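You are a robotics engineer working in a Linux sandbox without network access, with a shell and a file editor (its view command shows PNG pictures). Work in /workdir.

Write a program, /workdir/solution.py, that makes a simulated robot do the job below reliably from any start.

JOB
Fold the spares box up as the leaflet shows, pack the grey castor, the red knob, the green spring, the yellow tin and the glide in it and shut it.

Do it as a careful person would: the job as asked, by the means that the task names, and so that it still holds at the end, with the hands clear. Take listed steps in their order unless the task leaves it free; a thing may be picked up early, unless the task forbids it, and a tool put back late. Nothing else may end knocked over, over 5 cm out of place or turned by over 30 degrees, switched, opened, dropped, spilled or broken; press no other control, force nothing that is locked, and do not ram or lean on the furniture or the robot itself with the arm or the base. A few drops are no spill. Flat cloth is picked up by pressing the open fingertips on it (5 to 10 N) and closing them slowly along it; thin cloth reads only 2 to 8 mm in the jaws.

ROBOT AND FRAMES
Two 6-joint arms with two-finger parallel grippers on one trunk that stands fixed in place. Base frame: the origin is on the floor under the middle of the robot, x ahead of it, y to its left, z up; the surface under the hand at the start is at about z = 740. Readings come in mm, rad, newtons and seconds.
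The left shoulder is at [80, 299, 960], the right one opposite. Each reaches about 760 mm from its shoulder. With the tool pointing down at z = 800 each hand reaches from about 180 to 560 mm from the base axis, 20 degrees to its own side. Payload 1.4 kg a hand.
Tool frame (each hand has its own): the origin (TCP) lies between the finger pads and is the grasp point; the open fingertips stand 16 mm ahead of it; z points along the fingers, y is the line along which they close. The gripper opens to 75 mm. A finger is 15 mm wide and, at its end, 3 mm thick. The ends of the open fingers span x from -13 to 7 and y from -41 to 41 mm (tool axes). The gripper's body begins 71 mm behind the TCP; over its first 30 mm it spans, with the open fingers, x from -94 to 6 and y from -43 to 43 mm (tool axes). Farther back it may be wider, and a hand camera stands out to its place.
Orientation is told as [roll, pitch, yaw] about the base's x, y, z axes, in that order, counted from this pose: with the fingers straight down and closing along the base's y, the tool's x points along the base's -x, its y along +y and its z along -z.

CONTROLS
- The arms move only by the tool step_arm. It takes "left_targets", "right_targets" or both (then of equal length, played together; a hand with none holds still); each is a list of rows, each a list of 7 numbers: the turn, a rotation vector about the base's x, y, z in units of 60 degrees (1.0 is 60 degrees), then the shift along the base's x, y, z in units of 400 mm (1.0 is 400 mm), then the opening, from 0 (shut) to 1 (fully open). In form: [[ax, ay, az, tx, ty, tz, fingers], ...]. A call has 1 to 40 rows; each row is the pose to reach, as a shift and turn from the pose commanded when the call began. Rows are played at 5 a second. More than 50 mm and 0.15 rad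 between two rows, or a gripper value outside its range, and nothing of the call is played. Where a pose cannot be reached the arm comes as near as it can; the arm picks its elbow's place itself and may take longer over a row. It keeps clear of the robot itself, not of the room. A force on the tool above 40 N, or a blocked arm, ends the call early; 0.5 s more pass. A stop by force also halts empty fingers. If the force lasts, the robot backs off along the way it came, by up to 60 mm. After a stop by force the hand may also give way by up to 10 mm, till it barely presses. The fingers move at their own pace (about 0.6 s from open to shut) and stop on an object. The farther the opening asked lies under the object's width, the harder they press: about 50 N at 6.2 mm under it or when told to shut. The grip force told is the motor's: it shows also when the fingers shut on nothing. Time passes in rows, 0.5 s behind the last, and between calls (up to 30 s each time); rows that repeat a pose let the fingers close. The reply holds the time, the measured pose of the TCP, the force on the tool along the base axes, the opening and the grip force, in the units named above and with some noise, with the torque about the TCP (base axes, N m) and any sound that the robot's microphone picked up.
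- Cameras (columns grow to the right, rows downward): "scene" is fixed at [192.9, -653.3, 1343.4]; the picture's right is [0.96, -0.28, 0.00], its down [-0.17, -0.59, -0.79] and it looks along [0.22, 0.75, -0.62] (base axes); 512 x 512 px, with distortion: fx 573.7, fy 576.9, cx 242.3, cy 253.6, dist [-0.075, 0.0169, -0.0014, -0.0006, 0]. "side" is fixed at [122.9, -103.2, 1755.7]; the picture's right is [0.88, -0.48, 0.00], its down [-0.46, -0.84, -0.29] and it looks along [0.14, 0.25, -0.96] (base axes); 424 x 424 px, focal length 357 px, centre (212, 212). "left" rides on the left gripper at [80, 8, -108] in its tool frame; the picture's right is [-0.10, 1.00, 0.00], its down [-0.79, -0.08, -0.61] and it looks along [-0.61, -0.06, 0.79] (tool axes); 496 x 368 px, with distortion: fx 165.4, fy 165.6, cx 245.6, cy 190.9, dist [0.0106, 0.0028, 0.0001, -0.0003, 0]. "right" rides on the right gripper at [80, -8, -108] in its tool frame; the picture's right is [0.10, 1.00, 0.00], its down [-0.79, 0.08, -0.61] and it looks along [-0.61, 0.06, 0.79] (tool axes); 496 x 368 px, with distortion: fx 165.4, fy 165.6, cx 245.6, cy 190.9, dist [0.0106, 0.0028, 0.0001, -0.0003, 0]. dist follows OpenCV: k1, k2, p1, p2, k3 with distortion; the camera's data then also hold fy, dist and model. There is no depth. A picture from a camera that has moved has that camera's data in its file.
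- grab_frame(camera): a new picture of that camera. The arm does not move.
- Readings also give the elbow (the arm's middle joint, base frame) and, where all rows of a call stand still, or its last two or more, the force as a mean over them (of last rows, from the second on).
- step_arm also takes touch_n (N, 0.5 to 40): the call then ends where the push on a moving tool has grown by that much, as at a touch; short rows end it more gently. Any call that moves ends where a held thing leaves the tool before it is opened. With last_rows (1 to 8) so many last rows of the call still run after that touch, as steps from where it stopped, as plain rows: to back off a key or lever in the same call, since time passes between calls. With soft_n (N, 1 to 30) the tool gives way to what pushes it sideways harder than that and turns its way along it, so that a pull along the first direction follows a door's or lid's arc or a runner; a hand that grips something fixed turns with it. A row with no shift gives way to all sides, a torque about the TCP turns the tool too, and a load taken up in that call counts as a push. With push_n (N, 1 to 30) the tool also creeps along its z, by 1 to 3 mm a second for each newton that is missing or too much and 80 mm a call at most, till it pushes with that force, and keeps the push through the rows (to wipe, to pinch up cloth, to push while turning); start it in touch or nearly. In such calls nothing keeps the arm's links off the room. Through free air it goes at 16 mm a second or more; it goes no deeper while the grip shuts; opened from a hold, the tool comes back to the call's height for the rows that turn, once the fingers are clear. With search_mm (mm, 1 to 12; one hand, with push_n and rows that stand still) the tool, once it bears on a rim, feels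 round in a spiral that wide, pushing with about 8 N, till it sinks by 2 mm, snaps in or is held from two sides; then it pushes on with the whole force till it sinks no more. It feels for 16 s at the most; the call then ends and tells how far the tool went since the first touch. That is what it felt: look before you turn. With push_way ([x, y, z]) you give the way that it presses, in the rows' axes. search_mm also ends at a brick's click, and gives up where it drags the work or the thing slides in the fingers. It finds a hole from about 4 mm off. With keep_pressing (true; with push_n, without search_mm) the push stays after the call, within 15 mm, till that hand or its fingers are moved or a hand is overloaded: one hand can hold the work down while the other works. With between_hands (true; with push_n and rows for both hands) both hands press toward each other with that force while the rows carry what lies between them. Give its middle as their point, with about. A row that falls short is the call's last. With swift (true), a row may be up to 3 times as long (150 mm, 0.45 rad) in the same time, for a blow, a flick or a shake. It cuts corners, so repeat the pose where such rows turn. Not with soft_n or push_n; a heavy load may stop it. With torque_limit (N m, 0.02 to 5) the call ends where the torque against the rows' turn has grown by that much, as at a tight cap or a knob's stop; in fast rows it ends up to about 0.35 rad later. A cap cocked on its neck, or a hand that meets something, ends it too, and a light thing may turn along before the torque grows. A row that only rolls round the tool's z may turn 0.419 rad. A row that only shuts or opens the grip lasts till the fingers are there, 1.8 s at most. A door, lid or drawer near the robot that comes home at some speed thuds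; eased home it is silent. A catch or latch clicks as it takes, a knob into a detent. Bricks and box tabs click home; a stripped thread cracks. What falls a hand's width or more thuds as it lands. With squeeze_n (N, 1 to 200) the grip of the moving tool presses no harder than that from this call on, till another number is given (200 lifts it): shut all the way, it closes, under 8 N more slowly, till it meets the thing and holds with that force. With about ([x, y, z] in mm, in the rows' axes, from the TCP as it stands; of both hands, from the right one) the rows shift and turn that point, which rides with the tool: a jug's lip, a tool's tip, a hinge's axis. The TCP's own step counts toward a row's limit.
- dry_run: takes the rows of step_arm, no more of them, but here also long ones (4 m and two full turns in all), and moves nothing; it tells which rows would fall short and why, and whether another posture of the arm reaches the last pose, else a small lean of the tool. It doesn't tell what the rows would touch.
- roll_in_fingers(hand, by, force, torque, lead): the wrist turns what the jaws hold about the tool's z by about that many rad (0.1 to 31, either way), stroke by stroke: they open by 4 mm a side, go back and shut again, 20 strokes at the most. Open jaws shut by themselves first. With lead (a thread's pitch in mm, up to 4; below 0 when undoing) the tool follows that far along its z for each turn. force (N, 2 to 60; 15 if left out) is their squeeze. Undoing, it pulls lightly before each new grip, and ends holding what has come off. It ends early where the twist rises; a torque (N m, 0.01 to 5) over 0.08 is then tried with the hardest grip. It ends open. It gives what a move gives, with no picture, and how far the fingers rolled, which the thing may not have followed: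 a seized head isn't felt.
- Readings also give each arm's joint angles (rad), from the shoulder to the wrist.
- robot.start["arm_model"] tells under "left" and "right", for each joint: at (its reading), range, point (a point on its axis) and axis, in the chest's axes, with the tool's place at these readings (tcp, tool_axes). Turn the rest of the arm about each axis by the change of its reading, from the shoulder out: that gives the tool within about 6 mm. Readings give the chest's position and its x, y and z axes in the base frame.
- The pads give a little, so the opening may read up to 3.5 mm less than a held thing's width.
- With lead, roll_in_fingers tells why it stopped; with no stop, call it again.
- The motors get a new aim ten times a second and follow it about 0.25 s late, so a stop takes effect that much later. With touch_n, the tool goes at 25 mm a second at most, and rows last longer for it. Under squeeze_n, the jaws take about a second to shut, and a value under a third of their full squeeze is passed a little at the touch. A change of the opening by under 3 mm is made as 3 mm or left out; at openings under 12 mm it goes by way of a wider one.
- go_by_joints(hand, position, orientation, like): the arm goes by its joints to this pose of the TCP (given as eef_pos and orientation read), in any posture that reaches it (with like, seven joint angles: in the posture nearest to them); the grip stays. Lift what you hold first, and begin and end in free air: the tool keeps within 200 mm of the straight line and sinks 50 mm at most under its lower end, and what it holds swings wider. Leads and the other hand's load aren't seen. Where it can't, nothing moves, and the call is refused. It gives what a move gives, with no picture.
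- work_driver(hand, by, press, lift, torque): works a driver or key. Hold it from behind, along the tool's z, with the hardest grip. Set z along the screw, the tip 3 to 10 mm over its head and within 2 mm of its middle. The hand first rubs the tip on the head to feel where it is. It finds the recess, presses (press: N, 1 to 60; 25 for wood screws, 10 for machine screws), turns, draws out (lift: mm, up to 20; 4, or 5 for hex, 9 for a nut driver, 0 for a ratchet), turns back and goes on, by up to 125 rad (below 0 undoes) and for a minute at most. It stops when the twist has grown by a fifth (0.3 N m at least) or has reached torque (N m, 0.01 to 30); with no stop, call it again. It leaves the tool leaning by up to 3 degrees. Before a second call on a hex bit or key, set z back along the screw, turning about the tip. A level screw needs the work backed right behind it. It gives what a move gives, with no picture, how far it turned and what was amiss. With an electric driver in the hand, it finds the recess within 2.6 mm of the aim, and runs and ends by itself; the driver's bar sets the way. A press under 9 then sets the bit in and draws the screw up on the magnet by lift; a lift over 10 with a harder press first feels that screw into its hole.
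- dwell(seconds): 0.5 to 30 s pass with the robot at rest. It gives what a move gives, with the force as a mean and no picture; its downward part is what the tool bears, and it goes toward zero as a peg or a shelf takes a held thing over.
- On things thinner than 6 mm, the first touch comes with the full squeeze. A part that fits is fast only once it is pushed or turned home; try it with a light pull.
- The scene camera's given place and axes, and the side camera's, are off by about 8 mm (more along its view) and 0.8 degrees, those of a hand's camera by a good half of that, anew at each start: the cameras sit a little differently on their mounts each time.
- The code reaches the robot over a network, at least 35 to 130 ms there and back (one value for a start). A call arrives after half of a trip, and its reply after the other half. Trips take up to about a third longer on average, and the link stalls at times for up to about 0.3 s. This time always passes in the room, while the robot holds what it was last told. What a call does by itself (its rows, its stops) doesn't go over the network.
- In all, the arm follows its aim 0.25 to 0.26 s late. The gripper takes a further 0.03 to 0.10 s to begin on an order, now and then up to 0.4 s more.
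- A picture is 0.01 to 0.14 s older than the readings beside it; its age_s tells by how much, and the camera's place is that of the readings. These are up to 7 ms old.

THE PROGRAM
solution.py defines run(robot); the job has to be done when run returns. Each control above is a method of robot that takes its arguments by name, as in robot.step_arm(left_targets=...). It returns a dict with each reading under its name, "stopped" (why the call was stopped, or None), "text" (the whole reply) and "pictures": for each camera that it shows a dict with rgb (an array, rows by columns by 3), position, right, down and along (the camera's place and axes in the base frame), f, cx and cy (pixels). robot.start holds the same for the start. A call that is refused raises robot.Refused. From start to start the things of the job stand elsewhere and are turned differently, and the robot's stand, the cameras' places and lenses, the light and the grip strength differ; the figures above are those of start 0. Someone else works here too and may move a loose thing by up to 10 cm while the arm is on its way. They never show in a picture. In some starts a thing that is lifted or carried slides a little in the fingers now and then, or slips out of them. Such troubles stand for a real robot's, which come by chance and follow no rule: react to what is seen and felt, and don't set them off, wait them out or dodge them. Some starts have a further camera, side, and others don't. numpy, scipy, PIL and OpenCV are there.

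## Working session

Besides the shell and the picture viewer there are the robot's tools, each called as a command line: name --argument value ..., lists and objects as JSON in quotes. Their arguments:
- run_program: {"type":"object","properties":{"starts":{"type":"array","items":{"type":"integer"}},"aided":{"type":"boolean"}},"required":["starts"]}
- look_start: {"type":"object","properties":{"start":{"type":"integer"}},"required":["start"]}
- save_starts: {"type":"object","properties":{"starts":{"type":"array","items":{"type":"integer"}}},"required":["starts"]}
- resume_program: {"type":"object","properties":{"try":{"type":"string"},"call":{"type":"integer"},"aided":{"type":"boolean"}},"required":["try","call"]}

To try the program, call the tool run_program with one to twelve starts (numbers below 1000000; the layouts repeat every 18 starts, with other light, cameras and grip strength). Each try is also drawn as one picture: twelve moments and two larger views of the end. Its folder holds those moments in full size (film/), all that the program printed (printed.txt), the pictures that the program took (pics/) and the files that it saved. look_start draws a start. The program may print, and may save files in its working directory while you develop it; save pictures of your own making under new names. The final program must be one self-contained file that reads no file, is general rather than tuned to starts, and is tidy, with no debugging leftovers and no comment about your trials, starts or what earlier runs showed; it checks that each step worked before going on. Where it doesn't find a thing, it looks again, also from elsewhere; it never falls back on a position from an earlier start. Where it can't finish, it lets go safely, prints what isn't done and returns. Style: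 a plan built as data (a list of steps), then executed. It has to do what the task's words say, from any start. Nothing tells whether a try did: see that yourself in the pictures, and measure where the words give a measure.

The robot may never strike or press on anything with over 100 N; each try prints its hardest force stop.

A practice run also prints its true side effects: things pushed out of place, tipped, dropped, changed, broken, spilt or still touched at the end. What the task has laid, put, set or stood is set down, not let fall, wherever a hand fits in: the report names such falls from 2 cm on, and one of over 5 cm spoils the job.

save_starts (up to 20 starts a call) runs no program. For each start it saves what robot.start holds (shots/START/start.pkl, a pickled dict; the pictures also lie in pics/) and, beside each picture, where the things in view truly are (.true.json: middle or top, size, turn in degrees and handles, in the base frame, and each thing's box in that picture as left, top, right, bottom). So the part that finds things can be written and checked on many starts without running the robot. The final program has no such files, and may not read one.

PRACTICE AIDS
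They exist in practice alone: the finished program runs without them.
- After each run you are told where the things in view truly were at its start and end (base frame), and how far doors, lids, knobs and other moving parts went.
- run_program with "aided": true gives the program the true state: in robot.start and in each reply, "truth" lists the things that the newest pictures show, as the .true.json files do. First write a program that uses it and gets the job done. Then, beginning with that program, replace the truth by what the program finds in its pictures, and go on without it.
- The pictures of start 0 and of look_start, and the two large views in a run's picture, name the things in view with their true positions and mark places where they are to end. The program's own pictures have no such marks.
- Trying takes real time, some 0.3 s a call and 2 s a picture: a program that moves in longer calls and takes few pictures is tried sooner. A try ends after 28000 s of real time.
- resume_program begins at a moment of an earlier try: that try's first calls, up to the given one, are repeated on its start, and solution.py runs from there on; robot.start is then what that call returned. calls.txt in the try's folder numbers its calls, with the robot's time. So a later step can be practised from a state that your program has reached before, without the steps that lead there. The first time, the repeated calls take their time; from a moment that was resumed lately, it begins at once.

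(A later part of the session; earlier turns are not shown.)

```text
truly, parts that move: grey castor wheels turns from 0 (shut) to 360 (open) degrees: -0 at the start, -0 to -0 on the way, -0 at the end; spares box inner wall turns from 90 (shut) to 0 (open) degrees: -0 at the start, -1.1 to -0 on the way, -0.4 at the end; spares box wall top turns from 90 (shut) to 0 (open) degrees: -0 at the start, -0 to 11.5 on the way, 11.5 at the end; spares box front wall turns from 90 (shut) to 0 (open) degrees: -0 at the start, -0.1 to 1 on the way, 1 at the end; spares box left front ear turns from 90 (shut) to 0 (open) degrees: -0 at the start, -77.6 to 161.5 on the way, 87.9 at the end; spares box right front ear turns from 90 (shut) to 0 (open) degrees: -0 at the start, -77.3 to 0.2 on the way, -40.8 at the end; spares box left side turns from 90 (shut) to 0 (open) degrees: 0 at the start, 0 to 161 on the way, 87.2 at the end; spares box right side turns from 90 (shut) to 0 (open) degrees: 0 at the start, 0 to 160.7 on the way, 92.4 at the end
turn the four ears in: no room for the hands
turn the four ears in: no room for the hands
turn the four ears in: no room for the hands
turn the four ears in: no room for the hands
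turn the four ears in: no room for the hands
turn the four ears in: no room for the hands
turn the four ears in: no room for the hands
turn the four ears in: no room for the hands
turn the four ears in: no room for the hands
Not done: turn the four ears in; raise the front and roll the inner wall in till its tabs click; fold the wings up; fold the flap up; raise the back wall; pack the grey castor; pack the red knob; pack the green spring; pack the yellow tin; pack the glide; shut the lid
```

```bash
cd /workdir; python3 tmp/ends.py 082; cp tmp/m.jpg /tmp/ends082.jpg; tail -75 runs/082_start6006/calls.txt | cut -c1-100 | awk '{printf "%s %s %s %s | ", $1,$2,$4,$5}'; echo; sed -n '/def turning_ear/,/def rolling_front/p' src/f_fold.py; grep -n "def holding_anywhere" -A8 src/f_fold.py
```

```text
289 769.2 step_arm  | 290 770.1 step_arm  | 291 775.2 step_arm  | 292 775.3 grab_frame  | 293 779.4 step_arm  | 294 785.1 step_arm  | 295 785.1 grab_frame  | 296 789.3 step_arm  | 297 790.5 step_arm  | 298 792.2 step_arm  | 299 793.4 step_arm  | 300 794.7 step_arm  | 301 800.1 step_arm  | 302 801.1 step_arm  | 303 805.9 step_arm  | 304 806.0 grab_frame  | 305 810.0 step_arm  | 306 814.8 step_arm  | 307 814.9 grab_frame  | 308 819.0 step_arm  | 309 820.2 step_arm  | 310 822.2 step_arm  | 311 823.3 step_arm  | 312 824.1 step_arm  | 313 831.3 step_arm  | 314 832.3 step_arm  | 315 841.0 step_arm  | 316 841.1 grab_frame  | 317 848.8 step_arm  | 318 853.7 step_arm  | 319 853.7 grab_frame  | 320 857.8 step_arm  | 321 859.7 step_arm  | 322 860.9 step_arm  | 323 861.6 step_arm  | 324 862.8 step_arm  | 325 866.2 step_arm  | 326 867.1 step_arm  | 327 872.4 step_arm  | 328 872.5 grab_frame  | 329 876.9 step_arm  | 330 885.5 step_arm  | 331 885.5 grab_frame  | 332 889.7 step_arm  | 333 890.8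 step_arm  | 334 892.8 step_arm  | 335 893.9 step_arm  | 336 894.7 step_arm  | 337 902.0 step_arm  | 338 902.9 step_arm  | 339 908.2 step_arm  | 340 908.2 grab_frame  | 341 912.7 step_arm  | 342 922.1 step_arm  | 343 922.8 step_arm  | 344 922.9 grab_frame  | 345 927.4 step_arm  | 346 928.5 step_arm  | 347 930.5 step_arm  | 348 931.6 step_arm  | 349 932.8 step_arm  | 350 941.5 step_arm  | 351 942.5 step_arm  | 352 948.5 step_arm  | 353 948.6 grab_frame  | 354 953.6 step_arm  | 355 962.4 step_arm  | 356 962.5 grab_frame  | 357 964.2 step_arm  | 358 965.4 step_arm  | 359 966.1 step_arm  | 360 967.3 step_arm  | 361 968.1 step_arm  | 362 975.7 step_arm  | 363 976.7 step_arm  | 
    def turning_ear(self, name, angle):
        """The ear is pinched from above and rolled round its upright crease, nearly on to the side wall."""
        s, t = PANELS[PANELS[name].parent].way[0], PANELS[name].way[1]

        def moves(arm, options):
            depth, flip, tilt, lean = options.T
            box, rest, back = self.belief.box(), self.belief.folds()[name], rest_after(angle)

            def move(a, opening=3, height=0, load=0.0, **more):
                yaw = rad(90 * t + s * t * a)
                point = vec(96.6 * s + 41 * np.cos(yaw), 73.3 * t + 41 * np.sin(yaw), WALL - depth + height)
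                force = load / 2 / 41 * s * t * vec(-np.sin(yaw), np.cos(yaw), 0)
                return Move(box @ place(spin(2, yaw) @ hand(flip, tilt, lean), point), opening, box[:3, :3] @ force,
                            load / 2 * s * t * UP, folds={name: a}, touches=(name,), grip=3 * (opening == 3), **more)

            cost = (20 - depth) / 30 + abs(tilt) / 100 + abs(lean) / 20
            return [move(rest, 40, 50, cost=cost), move(rest, 36, step=12), move(rest, pause=4),
                    *[move(a, load=crease_moment(name, a, rest)) for a in np.linspace(rest, angle, 9)[1:]],
                    move(angle, load=crease_moment(name, angle, rest), pause=6),
                    move((angle + back) / 2, load=60), move(back), move(back, 22, pause=2), move(back, 22, 50)]

        return Stroke(grid((14, 20), (0, 180), (-24, -12, 0, 12), (-9, 0, 9)), moves)

    def holding_anywhere(self):
        return self.holding((-50, 0, 50), (-165, -105, -40, 0, 40, 105, 165), lambda work: (0, 0))

    def turn_ear(self, name, angle):
        arm, moves, holder = self.begin(self.turning_ear(name, angle), self.holding_anywhere())
        for part in (moves[:3], moves[3:-4]):
            self.follow(arm, part)
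            self.play()
            self.note('ear', arm)
            if arm.width < 1.0:
                raise Trouble(f'the {name} is not in the fingers')
        behind = np.degrees(rotvec(arm.plan[:3, :3] @ arm.pose()[:3, :3].T)[2]) * np.sign(moves[-5].torque[2])
        self.follow(arm, moves[-4:])
        self.play()
        self.end(holder, 7)
        self.belief.expect_folds({name: rest_after(angle - 2 - max(behind, 0))}, 3)

    def straddle(self, options, inner, opening, height, down=0, outside=3, **more):
        """One finger outside the standing front wall and the other on the inner wall, which is folded this far."""
        along, flip, lean = options.T
        R = spin(0, rad(lean)) @ hand(90 * flip)
        pose = self.hinge('front') @ place(R, vec(outside - opening / 2, along, height + stands_out(R, -UP, 4)))
        return Move(pose, opening, -down * UP, folds=dict(zip(FRONT, (90, 90, inner))), touches=AT_FRONT, step=12,
                    **more)

    def rolling_front(self):
225:    def holding_anywhere(self):
226-        return self.holding((-50, 0, 50), (-165, -105, -40, 0, 40, 105, 165), lambda work: (0, 0))
227-
228-    def turn_ear(self, name, angle):
229-        arm, moves, holder = self.begin(self.turning_ear(name, angle), self.holding_anywhere())
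230-        for part in (moves[:3], moves[3:-4]):
231-            self.follow(arm, part)
232-            self.play()
233-            self.note('ear', arm)
```

View /tmp/ends082.jpg

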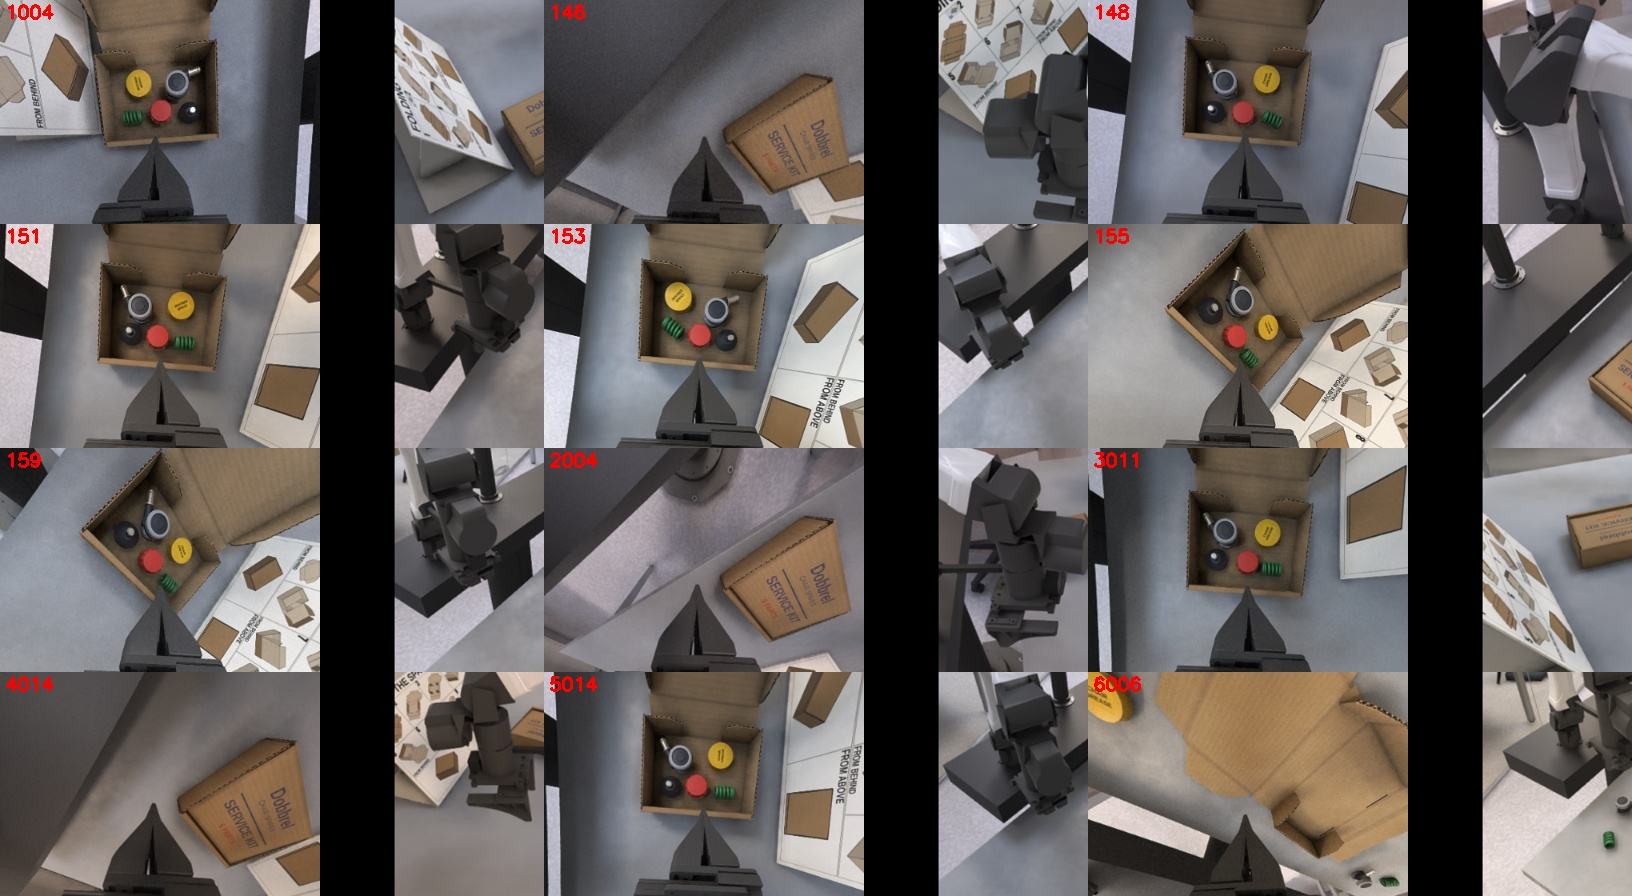

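View /workdir/runs/082_start6006/film.png

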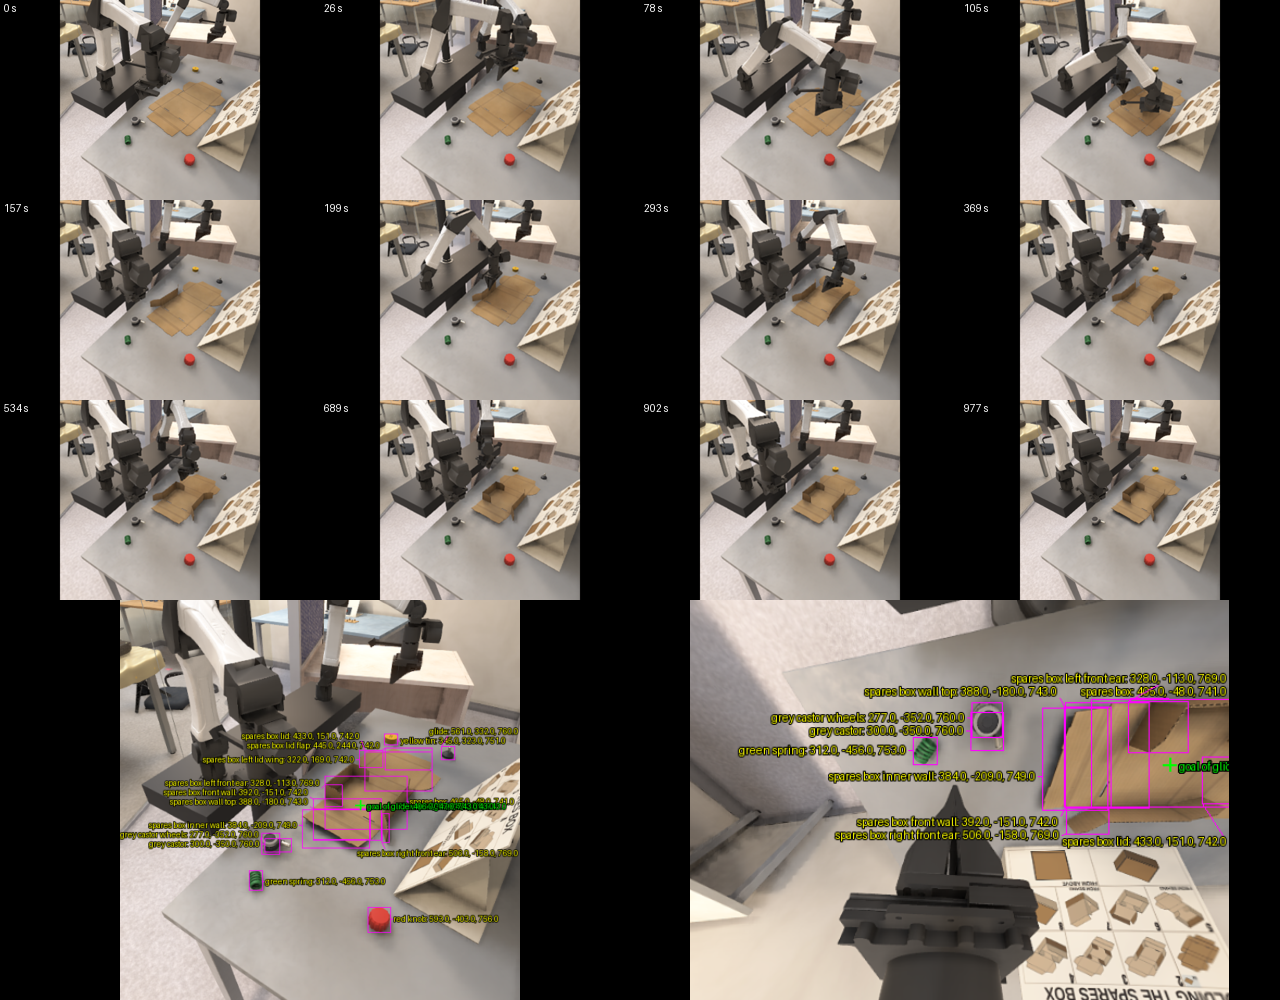

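```bash
cd /workdir; ls; ls tmp | head -100; cmp solution.py /tmp/solution_081.py && echo same; wc -l solution.py src/*
```

```text
dev
pics
runs
shots
solution.py
src
start0
tmp
K.sh
L.sh
a.png
a.txt
a1.py
a2.py
a3.py
an.py
b.txt
beads.py
build.py
c1.py
c2.py
c3.py
cal1.py
cal2.py
cal3.py
cal4.py
cal5.py
cal6.py
cal7.py
cal8.py
cal9.py
cast.pkl
cast2.py
cast3.py
cast4.py
cast5.py
cast6.py
cast7.py
castdata.py
col.py
cr.txt
crop.py
dbg.py
dry.py
e1.py
e2.py
e3.py
ed.py
end.py
ends.py
final.py
fits.pkl
fuse.py
g.py
g1.py
g10.py
g10_0.pkl
g10_0.txt
g10_1.pkl
g10_1.txt
g11.py
g12.py
g12_0.pkl
g12_1.pkl
g2.py
g3.py
g4.py
g5.py
g6.py
g7.py
g8.py
g9.py
geo.py
h1.py
h2.py
h3.py
h3_0.txt
h3_1.txt
i1.py
i2.py
j1.py
j2.py
k1.py
k2.py
k3.py
k4.py
k5.py
kin0.py
l1.py
l2.py
l3.py
l3_0.txt
l3_1.txt
leaf.png
leaf.py
m.jpg
m.py
m0.png
m1.png
m2.png
map.log
map.pkl
map.py
mont.py
mos.png
n.txt
o0.txt
o1.txt
same
   2625 solution.py
      0 src/__pycache__
    218 src/a_base.py
    243 src/b_arm.py
    269 src/c_sight.py
    300 src/d_plan.py
    346 src/e_find.py
    461 src/e_move.py
    360 src/f_fold.py
    192 src/g_lid.py
    252 src/h_job.py
   5266 totalwc: src/__pycache__: Is a directory
```

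```bash
cd /workdir; cat src/e_move.py
```

```text
from e_find import *
# ---------------------------------------------------------------- holding, sliding and carrying

SHUT = np.vstack([FINGER, FINGER * [1, -1, 1, 1]])
FLOOR = 2 * HALF
INSIDE = np.array([[-80, -52], [80, 63]])  # the part of the floor that wings and flap leave free
PACKINGS = [{'grey castor': (-33 * s, 22, 70 + 50 * s), 'red knob': (0, -21, 0), 'green spring': (55 * s, -28, 0),
             'yellow tin': (37 * s, 34, 0), 'glide': (-55 * s, -27, 0)} for s in (1, -1)]  # x, y and turn in the box
LEANS = (-10, 5, 20, 32, 44)
HANDY = np.array([405, -15])               # where the arms get at all sides of the box


def stands_out(R, direction, depth=12):
    """How far the last `depth` mm of the shut fingers stand out from their tip in this direction."""
    near = SHUT[SHUT[:, 2] > TIP[2] - depth]
    way = times(np.swapaxes(R, -1, -2), direction)
    return np.max(way @ (near[:, :3] - TIP).T + near[:, 3], -1)


def clear(move, offset, **more):
    """A waypoint beside another, with no push."""
    return replace(move, pose=rigid(p=offset) @ move.pose, force=np.zeros(3), torque=np.zeros(3), **more)


def past_shelf(arm, pose, spare_pose):
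    """How much farther out a hand has to stand for its camera to see a spare past the shelf."""
    eye, near = (pose @ MOUNT[arm.name])[..., :3, 3], spare_pose[..., 0, 3] - 24
    edge, top = SHELF[0, 3] + 8, SHELF[3, 3]
    return np.maximum(edge - (near - edge) * (eye[..., 2] - top) / (top - TABLE) - eye[..., 0], 0)


def stations(way, step):
    """Places (x, y, yaw) of the box along a way, about `step` apart."""
    legs = [np.linspace(a, b, int(np.linalg.norm((b - a) * [1, 1, 250]) / step) + 2)[1:] for a, b in zip(way, way[1:])]
    return np.vstack([way[0], *legs])


class Mover(Finder):
    """Strokes that hold the card down, slide it, and carry the spares."""

    handled = None

    def lying(self):
        """The panels that lie on the table, or nearly."""
        return tuple(name for name, T in panel_frames(self.belief.folds()).items() if T[2, 2] > 0.9)

    def holding(self, xs, ys, best, on_wall=False, leans=(-28, 0, 28), way=(), folds={}):
        """Shut fingers press the card down at one of these places, if they can near `best`, and lead it along `way`."""
        touches = (*FRONT, *FRONT_EARS, 'lid', 'flap') if on_wall else self.lying()

        def moves(arm, options):
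            x, y, yaw, lean_x, lean_y = options.T
            R, box = hand(yaw, lean_x, lean_y), self.belief.box()
            low = FLOOR + WALL * on_wall + stands_out(R, -UP)
            over = [Move(box @ place(R, vec(x, y, low + z)), step=20, folds=folds, touches=touches * (z < 20))
                    for z in (70, 12, 0)]
            down, press = replace(over[2], force=-11 * UP, step=3, pause=1), arm.firmest(over[2].pose)
            cost = np.hypot(lean_x, lean_y) / 80 + on_wall * np.cos(rad(yaw)) ** 2 / 2
            if len(way):
                places = [flat_pose(*to) for to in way[1:]]
                return [*over[:2], replace(down, cost=cost),
                        *[replace(down, pose=to @ inverse(box) @ down.pose, box=to) for to in places]]
            return [*over[:2], down, replace(over[2], force=vec(0, 0, -press), cost=cost + (19 - press) / 5)]

        def mismatch(options, work):
            return np.hypot(*(options[:, :2] - best(work)).T) / 80

        options, frames = grid(xs, ys, range(-135, 181, 45), (-20, 0, 20), leans), panel_frames(self.belief.folds())
        off_card = np.min([card_distance(options[:, :3] * [1, 1, 0], name, frames[name]) for name in self.lying()], 0)
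        return Stroke(options[(off_card < 2) | on_wall], moves, mismatch)

    def chosen(self, stroke, hold=None, arms=None):
        choice = self.choose(stroke, hold, arms)[1]
        if choice is None:
            raise NoRoom('no room for the hands')
        return choice

    def begin(self, stroke, hold=None):
        """Choose a stroke, take hold, look from its first pose; returns the arm, its moves and the holder."""
        arm, option, held = self.chosen(stroke, hold)
        holder = self.other(arm) if hold else None
        if holder:
            first = hold.moves(holder, held)[0]
            self.travel(holder, first.pose, 0).wait(1)
            self.play()
            self.look(holder)
            *down, press = hold.moves(holder, held)
            self.follow(holder, down)
            self.play()
            self.note('hold', holder)
            holder.go(holder.pose(), press.push())
            self.play()
            self.belief.loosen(4)
        else:
            self.park(self.other(arm))
        first = stroke.moves(arm, option)[0]
        self.travel(arm, first.pose, first.opening).wait(1)
        self.play()
        self.look(arm)
        return arm, stroke.moves(arm, option), holder

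    def end(self, holder, slack=4):
        if holder:
            holder.rise(18)
            self.play()
        self.belief.loosen(slack)

    def pinch(self, names, options, height, folds={}):
        """Poses in the box frame with the pads on both faces of a panel, the tips this far from its crease.

        An option is the panel's number among the names, the place along its crease, the hand's flip and its lean.
        """
        number, along, flip, lean = options
        frames = panel_frames(self.belief.folds() | folds)
        F = np.array([frames[name] @ crease_frame(name) for name in names])[np.int32(number)]
        return F @ rigid(spin(1, np.pi / 2)) @ place(spin(0, rad(lean)) @ hand(90 * flip), vec(0, along, height))

    def dragging(self, way):
        """A standing side wall is pinched at its top and the box is led along a way of places (x, y, yaw)."""
        standing = [name for name in SIDES if 65 < self.belief.folds()[name] < 105]

        def moves(arm, options):
            def move(box, height, opening=3, **more):
                return Move(box @ self.pinch(standing, options.T, WALL - 20 + height), opening, touches=standing,
                            box=box, grip=3 * (opening == 3), **more)

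            start, *places = [self.belief.box(), *[flat_pose(*to) for to in way[1:]]]
            cost = abs(options.T[1]) / 100 + abs(options.T[3]) / 60
            return [move(start, 60, 36, cost=cost), move(start, 0, 36, step=12),
                    move(start, 0, pause=3), move(start, 3), *[move(to, 3, step=10) for to in places],
                    move(places[-1], 0, pause=2), move(places[-1], 0, 24, pause=2), move(places[-1], 70, 24, pause=1)]

        options = grid(range(len(standing)), (-35, 0, 35), (-1, 1), (-30, -15, 0, 15, 30))
        return Stroke(options, moves) if standing else None

    def shift_box(self, way):
        """Drag the box along a way by a wall, or if none can be held, slide it under the fingertips."""
        stroke = self.dragging(way)
        if stroke is None or self.choose(stroke)[1] is None:
            return self.slide(way)
        arm, moves, _ = self.begin(stroke)
        self.follow(arm, moves[1:3])
        self.play()
        if arm.width < 1.0:
            raise Trouble('the side wall is not in the fingers')
        self.follow(arm, moves[3:-2])
        self.belief.expect(Belief.PLACE, way[-1], [7, 7, 0.05])
        self.play()
        self.note('*dragged', arm)
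        self.follow(arm, moves[-2:])
        self.play()
        self.look(arm)

    def slide(self, way):
        """Both hands press on the card, far apart, and lead it along a way of places (x, y, yaw)."""
        front = self.holding((-35, 0, 35), (-105, -35), None, way=way)
        lid = self.holding((-35, 0, 35), (170, 215), lambda work: (0, 215), way=way)
        arm, option, held = self.chosen(front, lid)
        strokes = {arm: (front, option), self.other(arm): (lid, held)}
        for arm, (stroke, option) in strokes.items():
            self.travel(arm, stroke.moves(arm, option)[0].pose, 0).wait(1)
            self.play()
        for arm in strokes:
            self.look(arm)
        for arm, (stroke, option) in strokes.items():
            self.follow(arm, stroke.moves(arm, option)[:3])
        self.play()
        grips = {arm: inverse(self.belief.box()) @ arm.pose() for arm in strokes}
        pulls = {arm: np.zeros(2) for arm in strokes}
        for station in [*stations([self.belief.x[Belief.PLACE], *way[1:]], 10)[1:], *[way[-1]] * 3]:
            for arm, grip in grips.items():
                arm.go(flat_pose(*station) @ grip, [*pulls[arm], -11]).wait(1)
            self.level()
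            self.play()
            for arm, pull in pulls.items():
                pulls[arm] = capped(pull + 0.55 * arm.force_for(arm.lag() * [1, 1, 0])[:2], 13)
                self.note('slide', arm)
        for arm in strokes:
            arm.go(arm.pose(), -9 * UP).rise(18)
        self.play()
        self.belief.expect(Belief.PLACE, way[-1], [10, 10, 0.05])
        self.inspect()

    def card_points(self, places):
        """Points round the card's panels with the box at each of these places."""
        return apply(flat_pose(*np.transpose(places))[:, None], edge_points(panel_frames(self.belief.folds()))[::5])

    def way_to(self, goal):
        """A way for the box that keeps it off the leaflet and the shelf, or None."""
        start = self.belief.x[Belief.PLACE]
        nearer, solids = [min(start[0], goal[0]) - back for back in (0, 25)], [SHELF - [0, 0, 0, -4], *self.obstacles]
        detours = [[np.r_[x, start[1:]], np.r_[x, goal[1:]]] for x in nearer]
        for via in [[], *[detour[:1] for detour in detours], *detours]:
            points = self.card_points(stations([start, *via, goal], 12))
            room = np.min([solid_distance(points, planes).min(1) for planes in solids], 0)
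            if room[-1] > 14 and room.min() > min(room[0] - 0.5, 12):
                return [start, *via, goal]
        return None

    def near_card(self, way, wanted=30):
        """The spares on the table that the card would come close to on this way, or leave less room than wanted."""
        points = self.card_points(stations(way, 15))
        room = np.r_[np.full(len(points) - 1, 16), wanted]
        return [name for name, spare in self.spares.items()
                if name not in self.packed and (spare.distance(points).min(1) < room).any()]

    def effort(self, strokes, goal, without=()):
        """What the strokes would cost with the box at this place and these spares out of the way."""
        twin = copy.copy(self)
        twin.spares = {name: spare for name, spare in self.spares.items() if name not in without}
        twin.belief = copy.deepcopy(self.belief)
        twin.belief.x[Belief.PLACE] = goal
        return strokes(twin) + max(self.first_edge + 50 - goal[0], 0) / 20  # the base stays where table was seen

    def make_room(self, strokes, easy):
        """Slide the box and set spares aside, unless the strokes (a function that rates them) are easy already."""
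        for _ in range(3):
            cost = self.effort(strokes, self.belief.x[Belief.PLACE]) - 0.6
            if cost < easy:
                return
            self.place_leaflet()
            cost, way, blocking = self.better_place(strokes, cost, easy)
            if way is None:
                return
            if all(self.clear_away(name, way) for name in blocking) and len(way) > 1:
                self.shift_box([self.belief.x[Belief.PLACE], *way[1:]])
            easy = max(easy, cost) + 0.3

    def clear_away(self, name, way):
        """Take a spare out of the box's way; says whether a hand could."""
        try:
            self.set_aside(name, way, self.spares[name].pose[:3, 3])
        except NoRoom:
            if self.handled:
                raise
            self.spares[name].stuck = True
        return not self.spares[name].stuck

    def pick(self, names, strokes, easy):
        """The first of these panels whose strokes are easy already, or else the easiest, with room made for it."""
        costs = {}
        for name in names:
            costs[name] = self.effort(functools.partial(strokes, name=name), self.belief.x[Belief.PLACE])
            if costs[name] - 0.6 < easy:
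                return name
        name = min(costs, key=costs.get)
        self.make_room(functools.partial(strokes, name=name), easy)
        return name

    def better_place(self, strokes, cost, easy):
        """What the strokes cost at a better place for the box, the way there, and the spares that are in that way."""
        here, best, tried = self.belief.x[Belief.PLACE], (cost, None, ()), 0
        straight = np.pi * np.round(here[2] / np.pi)
        goals = grid(range(325, 446, 20), HANDY[1] + np.arange(-120, 121, 40),
                     straight + rad([-22, -14, -7, 0, 7, 14, 22]))
        odd = (np.linalg.norm((goals - [*HANDY, straight]) / [50, 150, 0.6], axis=1)
               + np.linalg.norm((goals - here) / [500, 500, 2], axis=1))
        ways = itertools.islice(filter(None, map(self.way_to, goals[np.argsort(odd)])), 24)
        rooms = itertools.cycle([30] * 7 + [100])
        for way, wanted in itertools.chain([([here], 30)], zip(ways, rooms), [([here], 100)]):
            blocking = self.near_card(way, wanted)
            if len(way) == 1 and not blocking or any(self.spares[name].stuck for name in blocking):
                continue
            cost, tried = self.effort(strokes, way[-1], blocking) + 0.2 * len(blocking), tried + 1
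            if cost < best[0]:
                best = cost, way, blocking
            if best[0] < easy + tried / 12:
                break
        return best

    def taking(self, name):
        """A spare is gripped from above and lifted; an option is the hand's yaw on it and its lean."""
        spare = self.spares[name]

        def moves(arm, options):
            yaw, lean = options.T
            wide = min(spare.width + 36, OPEN)

            def move(height, opening, **more):
                return Move(shift(0, 0, height) @ spare.pose @ spare.grasp(yaw, lean), opening, touches=(name,), **more)

            cost = abs(lean - 10) / 50 + np.minimum(abs(np.sin(rad(yaw))) * 2, 0.8) * bool(spare.period)
            out = past_shelf(arm, move(55, wide).pose, spare.pose)
            return [clear(move(70, OPEN), vec(out, 0, 0), cost=cost + out / 40),
                    clear(move(40, wide), vec(out, 0, 0), pause=1),
                    move(40, wide, step=15), move(0, wide, step=8, pause=1),
                    move(0, spare.width, grip=OPEN, pause=5), move(60, spare.width, grip=OPEN, step=15)]

        return Stroke(grid(spare.grips or range(0, 360, 20), LEANS), moves)

    def setting(self, name, goals, costs):
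        """A spare is set down; an option is the grasp and the number of one of these poses."""
        spare = self.spares[name]

        def moves(arm, options):
            yaw, lean, goal = options.T

            def move(height, free=0, **more):
                pose = shift(0, 0, height) @ goals[np.int32(goal)] @ spare.grasp(yaw, lean)
                return Move(pose, spare.width + free, grip=OPEN * (free == 0), touches=(name,), **more)

            cost = costs[np.int32(goal)] + past_shelf(arm, move(70).pose, goals[np.int32(goal)]) / 20
            return [move(75, cost=cost), move(12, step=12), move(0, force=-1.5 * UP, step=3, pause=2),
                    move(0, 9, pause=3), move(70, 9, step=12)]

        return Stroke(grid(spare.grips or [0], LEANS, range(len(goals))), moves)

    def plan_carry(self, name, taking, setting, slack):
        """The arm and grasp with which a spare is taken and set down most easily, and the ways to set it down then.

        To do both with one grasp may cost `slack` more than to do each in the easiest way.
        """
        best, choice, apart = np.inf, None, np.full(2, np.inf)
        for arm in self.arms:
            takes, costs, _ = self.rate(arm, taking.moves(arm, taking.options))
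            sets, set_costs, _ = self.rate(arm, setting.moves(arm, setting.options))
            apart = np.minimum(apart, [costs.min(initial=np.inf), set_costs.min(initial=np.inf)])
            for grasp, cost in zip(taking.options[takes], costs):
                same = (setting.options[sets, :2] == grasp * [bool(self.spares[name].period), 1]).all(1)
                if same.any() and cost + set_costs[same].min() < best:
                    best = cost + set_costs[same].min()
                    choice = arm, grasp, replace(setting, options=setting.options[sets[same]])
        if choice is None or best > apart.sum() + slack:
            raise NoRoom(f'no hand can carry the {name} there')
        return choice

    def sight(self, arm, name):
        """Look for a spare where it should be; says how far off it is."""
        spare, lens, self.handled = self.spares[name], self.picture(arm), name
        self.fit([lens])
        for reach in (20, 120):
            score, pose = spare.match(lens, spare.pose[:2, 3], reach, spare.pose[2, 3] - TABLE)
            others = [other.pose for other in self.spares.values() if other is not spare and other.pose is not None]
            if score > 1 and all(gap(pose, other)[0] > 22 for other in others):
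                if spare.period:
                    turns = [pose @ rigid(spin(2, a)) for a in rad(np.arange(0, 360, spare.period))]
                    pose = min(turns, key=lambda turned: gap(turned, spare.pose)[1])
                (distance, angle), spare.pose, self.handled = gap(pose, spare.pose), pose, None
                return distance + 20 * angle
        raise Trouble(f'the {name} is not where it was')

    def carry(self, name, goals, costs, slack=np.inf):
        """Pick a spare up and set it down at the best of these poses."""
        spare, taking = self.spares[name], self.taking(name)
        for tolerance in (9, 9, 12, 16, 20):
            arm, grasp, setting = self.plan_carry(name, taking, self.setting(name, goals, costs), slack)
            self.park(self.other(arm))
            self.travel(arm, taking.moves(arm, grasp)[0].pose, OPEN).wait(2)
            self.play()
            if self.sight(arm, name) > tolerance:
                continue
            self.follow(arm, taking.moves(arm, grasp)[1:2])
            self.play()
            if self.sight(arm, name) < tolerance:
                break
        else:
            raise Trouble(f'the {name} does not stay where it is seen')
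        self.handled, (*_, above, down, grip, lift) = name, taking.moves(arm, grasp)
        self.follow(arm, [above, down])
        self.play()
        self.note('down', arm)
        if arm.lag()[2] < -9:
            raise Trouble(f'the fingers do not get down beside the {name}')
        self.bear(arm, name, [grip], squeeze_n=30)
        arm.load, arm.bulk = down, 26.0
        self.bear(arm, name, [lift])
        option = self.chosen(setting, arms=[arm])[1]
        self.travel(arm, setting.moves(arm, option)[0].pose).wait(2)
        self.bear(arm, name, [])
        if goals[0, 2, 3] > TABLE + HALF:
            self.look(arm)
        else:  # beside the box, little of it may be in view
            self.fit([self.picture(arm)])
        moves = setting.moves(arm, option)
        self.bear(arm, name, moves[:3])
        self.note('*set', arm)
        if arm.lag()[2] < -14:
            raise Trouble(f'the {name} does not get down')
        spare.pose = rigid(p=-arm.lag() * [1, 1, 0]) @ goals[int(option[2])]
        arm.load, arm.bulk = None, 0.0
        self.follow(arm, moves[3:])
        self.play(squeeze_n=UNLIMITED)
        self.handled = None
        return arm

    def bear(self, arm, name, moves, **options):
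        self.follow(arm, moves)
        self.play(**options)
        self.check_load(arm, name)

    def check_load(self, arm, name):
        if not 0.6 * self.spares[name].width < arm.width < self.spares[name].width + 14:
            raise Trouble(f'the {name} is not in the fingers')

    def set_aside(self, name, way, near):
        """Carry a spare to a free place near this point that is well clear of the box's way."""
        spare, last = self.spares[name], way[-1]
        places = np.array([*stations(way, 15), [*HANDY, np.pi * np.round(last[2] / np.pi)]])
        before_front = apply(flat_pose(*places[-2:].T), [0, -235, 0])
        card = np.vstack([self.card_points(places).reshape(-1, 3)[::3], before_front])
        spots = grid(np.arange(max(self.first_edge + 20, 240), 570, 20), self.middle + np.arange(-520, 521, 20),
                     [TABLE + 10])
        room = [np.linalg.norm(spots[:, None] - card, axis=-1).min(1) - 15,
                *[solid_distance(spots, planes) - 30 for planes in self.obstacles],
                *[other.distance(spots) for other in self.spares.values() if other is not spare]]
        cost = np.linalg.norm(spots - near, axis=1) / 150 + np.exp((65 - np.min(room, 0)) / 12)
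        best = np.argsort(cost)[:8]
        x, y, yaw = np.r_[tuple(np.c_[spots[best, :2], np.full(len(best), a)] for a in rad(np.arange(0, 360, 45)))].T
        self.sight(self.carry(name, flat_pose(x, y, yaw), np.tile(cost[best], 8)), name)

    def places_in_box(self, name, reach, step):
        """Poses for a spare within reach of its slot in either packing, and how much is wrong with each."""
        spare, box, poses, costs = self.spares[name], self.belief.box(), [], []
        shifts = np.arange(-reach, reach + 1, step)
        offsets = grid(shifts, shifts, (-15, 0, 15) if spare.period and reach < 20 else range(0, 360, 30))
        for slots in PACKINGS:
            x, y, yaw = (slots[name] + offsets).T
            pose = box @ rigid(spin(2, rad(yaw)), vec(x, y, FLOOR))
            centres, radii = apply(inverse(box) @ pose[:, None], spare.balls * [1, 1, 0]), spare.balls[:, 2]
            room = [np.minimum(centres[..., :2] - INSIDE[0], INSIDE[1] - centres[..., :2]).min(-1) + 6,
                    *[self.spares[other].distance(apply(then, centres)) for other, then in self.packed.items()]]
            astray = sum(np.linalg.norm(self.spares[other].pose[:2, 3] - apply(then, vec(*slots[other][:2], 0))[:2])
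                         for other, then in self.packed.items())
            poses.append(pose)
            crowding = np.exp((4 - (np.min(room, 0) - radii).min(1)) / 2)
            costs.append(np.hypot(*offsets.T[:2]) / 12 + crowding + astray / 30
                         + bool(spare.period) * 20 * np.sin(np.pi * offsets[:, 2] / 360) ** 2)
        poses, costs = np.vstack(poses), np.hstack(costs)
        best = np.argsort(costs)[:min(np.sum(costs < costs.min() + 2 + reach / 8), 200 if spare.period else 900)]
        return poses[best], costs[best]

    def pack(self, name):
        """Set a spare down in its slot, by way of a handier place if that helps, or else wherever it fits."""
        spare = self.spares[name]
        for reach, step, slack in ((5, 5, 1.2), (5, 5, 1.2), (15, 5, np.inf), (120, 8, np.inf)):
            try:
                return self.see_packed(self.carry(name, *self.places_in_box(name, reach, step), slack), name)
            except NoRoom:
                if self.handled or reach > 15:
                    raise
            if not spare.relayed:
                spare.relayed = True
                self.set_aside(name, [self.belief.x[Belief.PLACE]], vec(self.belief.x[0], spare.pose[1, 3], TABLE))

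    def see_packed(self, arm, name):
        """Look whether a spare lies where it was set down in the box; if it is not seen, it has to be sought."""
        spare, self.handled = self.spares[name], name
        if spare.match(self.look(arm), spare.pose[:2, 3], 20, FLOOR)[0] > 1:
            self.handled = None

    def in_box(self, name):
        """Whether a spare lies within the walls of the box."""
        x, y, _ = apply(inverse(self.belief.box()), self.spares[name].pose[:3, 3])
        return self.belief.folds()['front'] > 80 and abs(x) < 90 and abs(y) < 70

    def under_lid(self, name):
        """Whether a spare lies where it does not keep wings or flap from coming down."""
        spare = self.spares[name]
        centres = apply(inverse(self.belief.box()) @ spare.pose, spare.balls * [1, 1, 0])[:, :2]
        room = np.minimum(centres - INSIDE[0], INSIDE[1] + [0, 10] - centres).min(1) - spare.balls[:, 2]
        return self.in_box(name) and room.min() > -12
```

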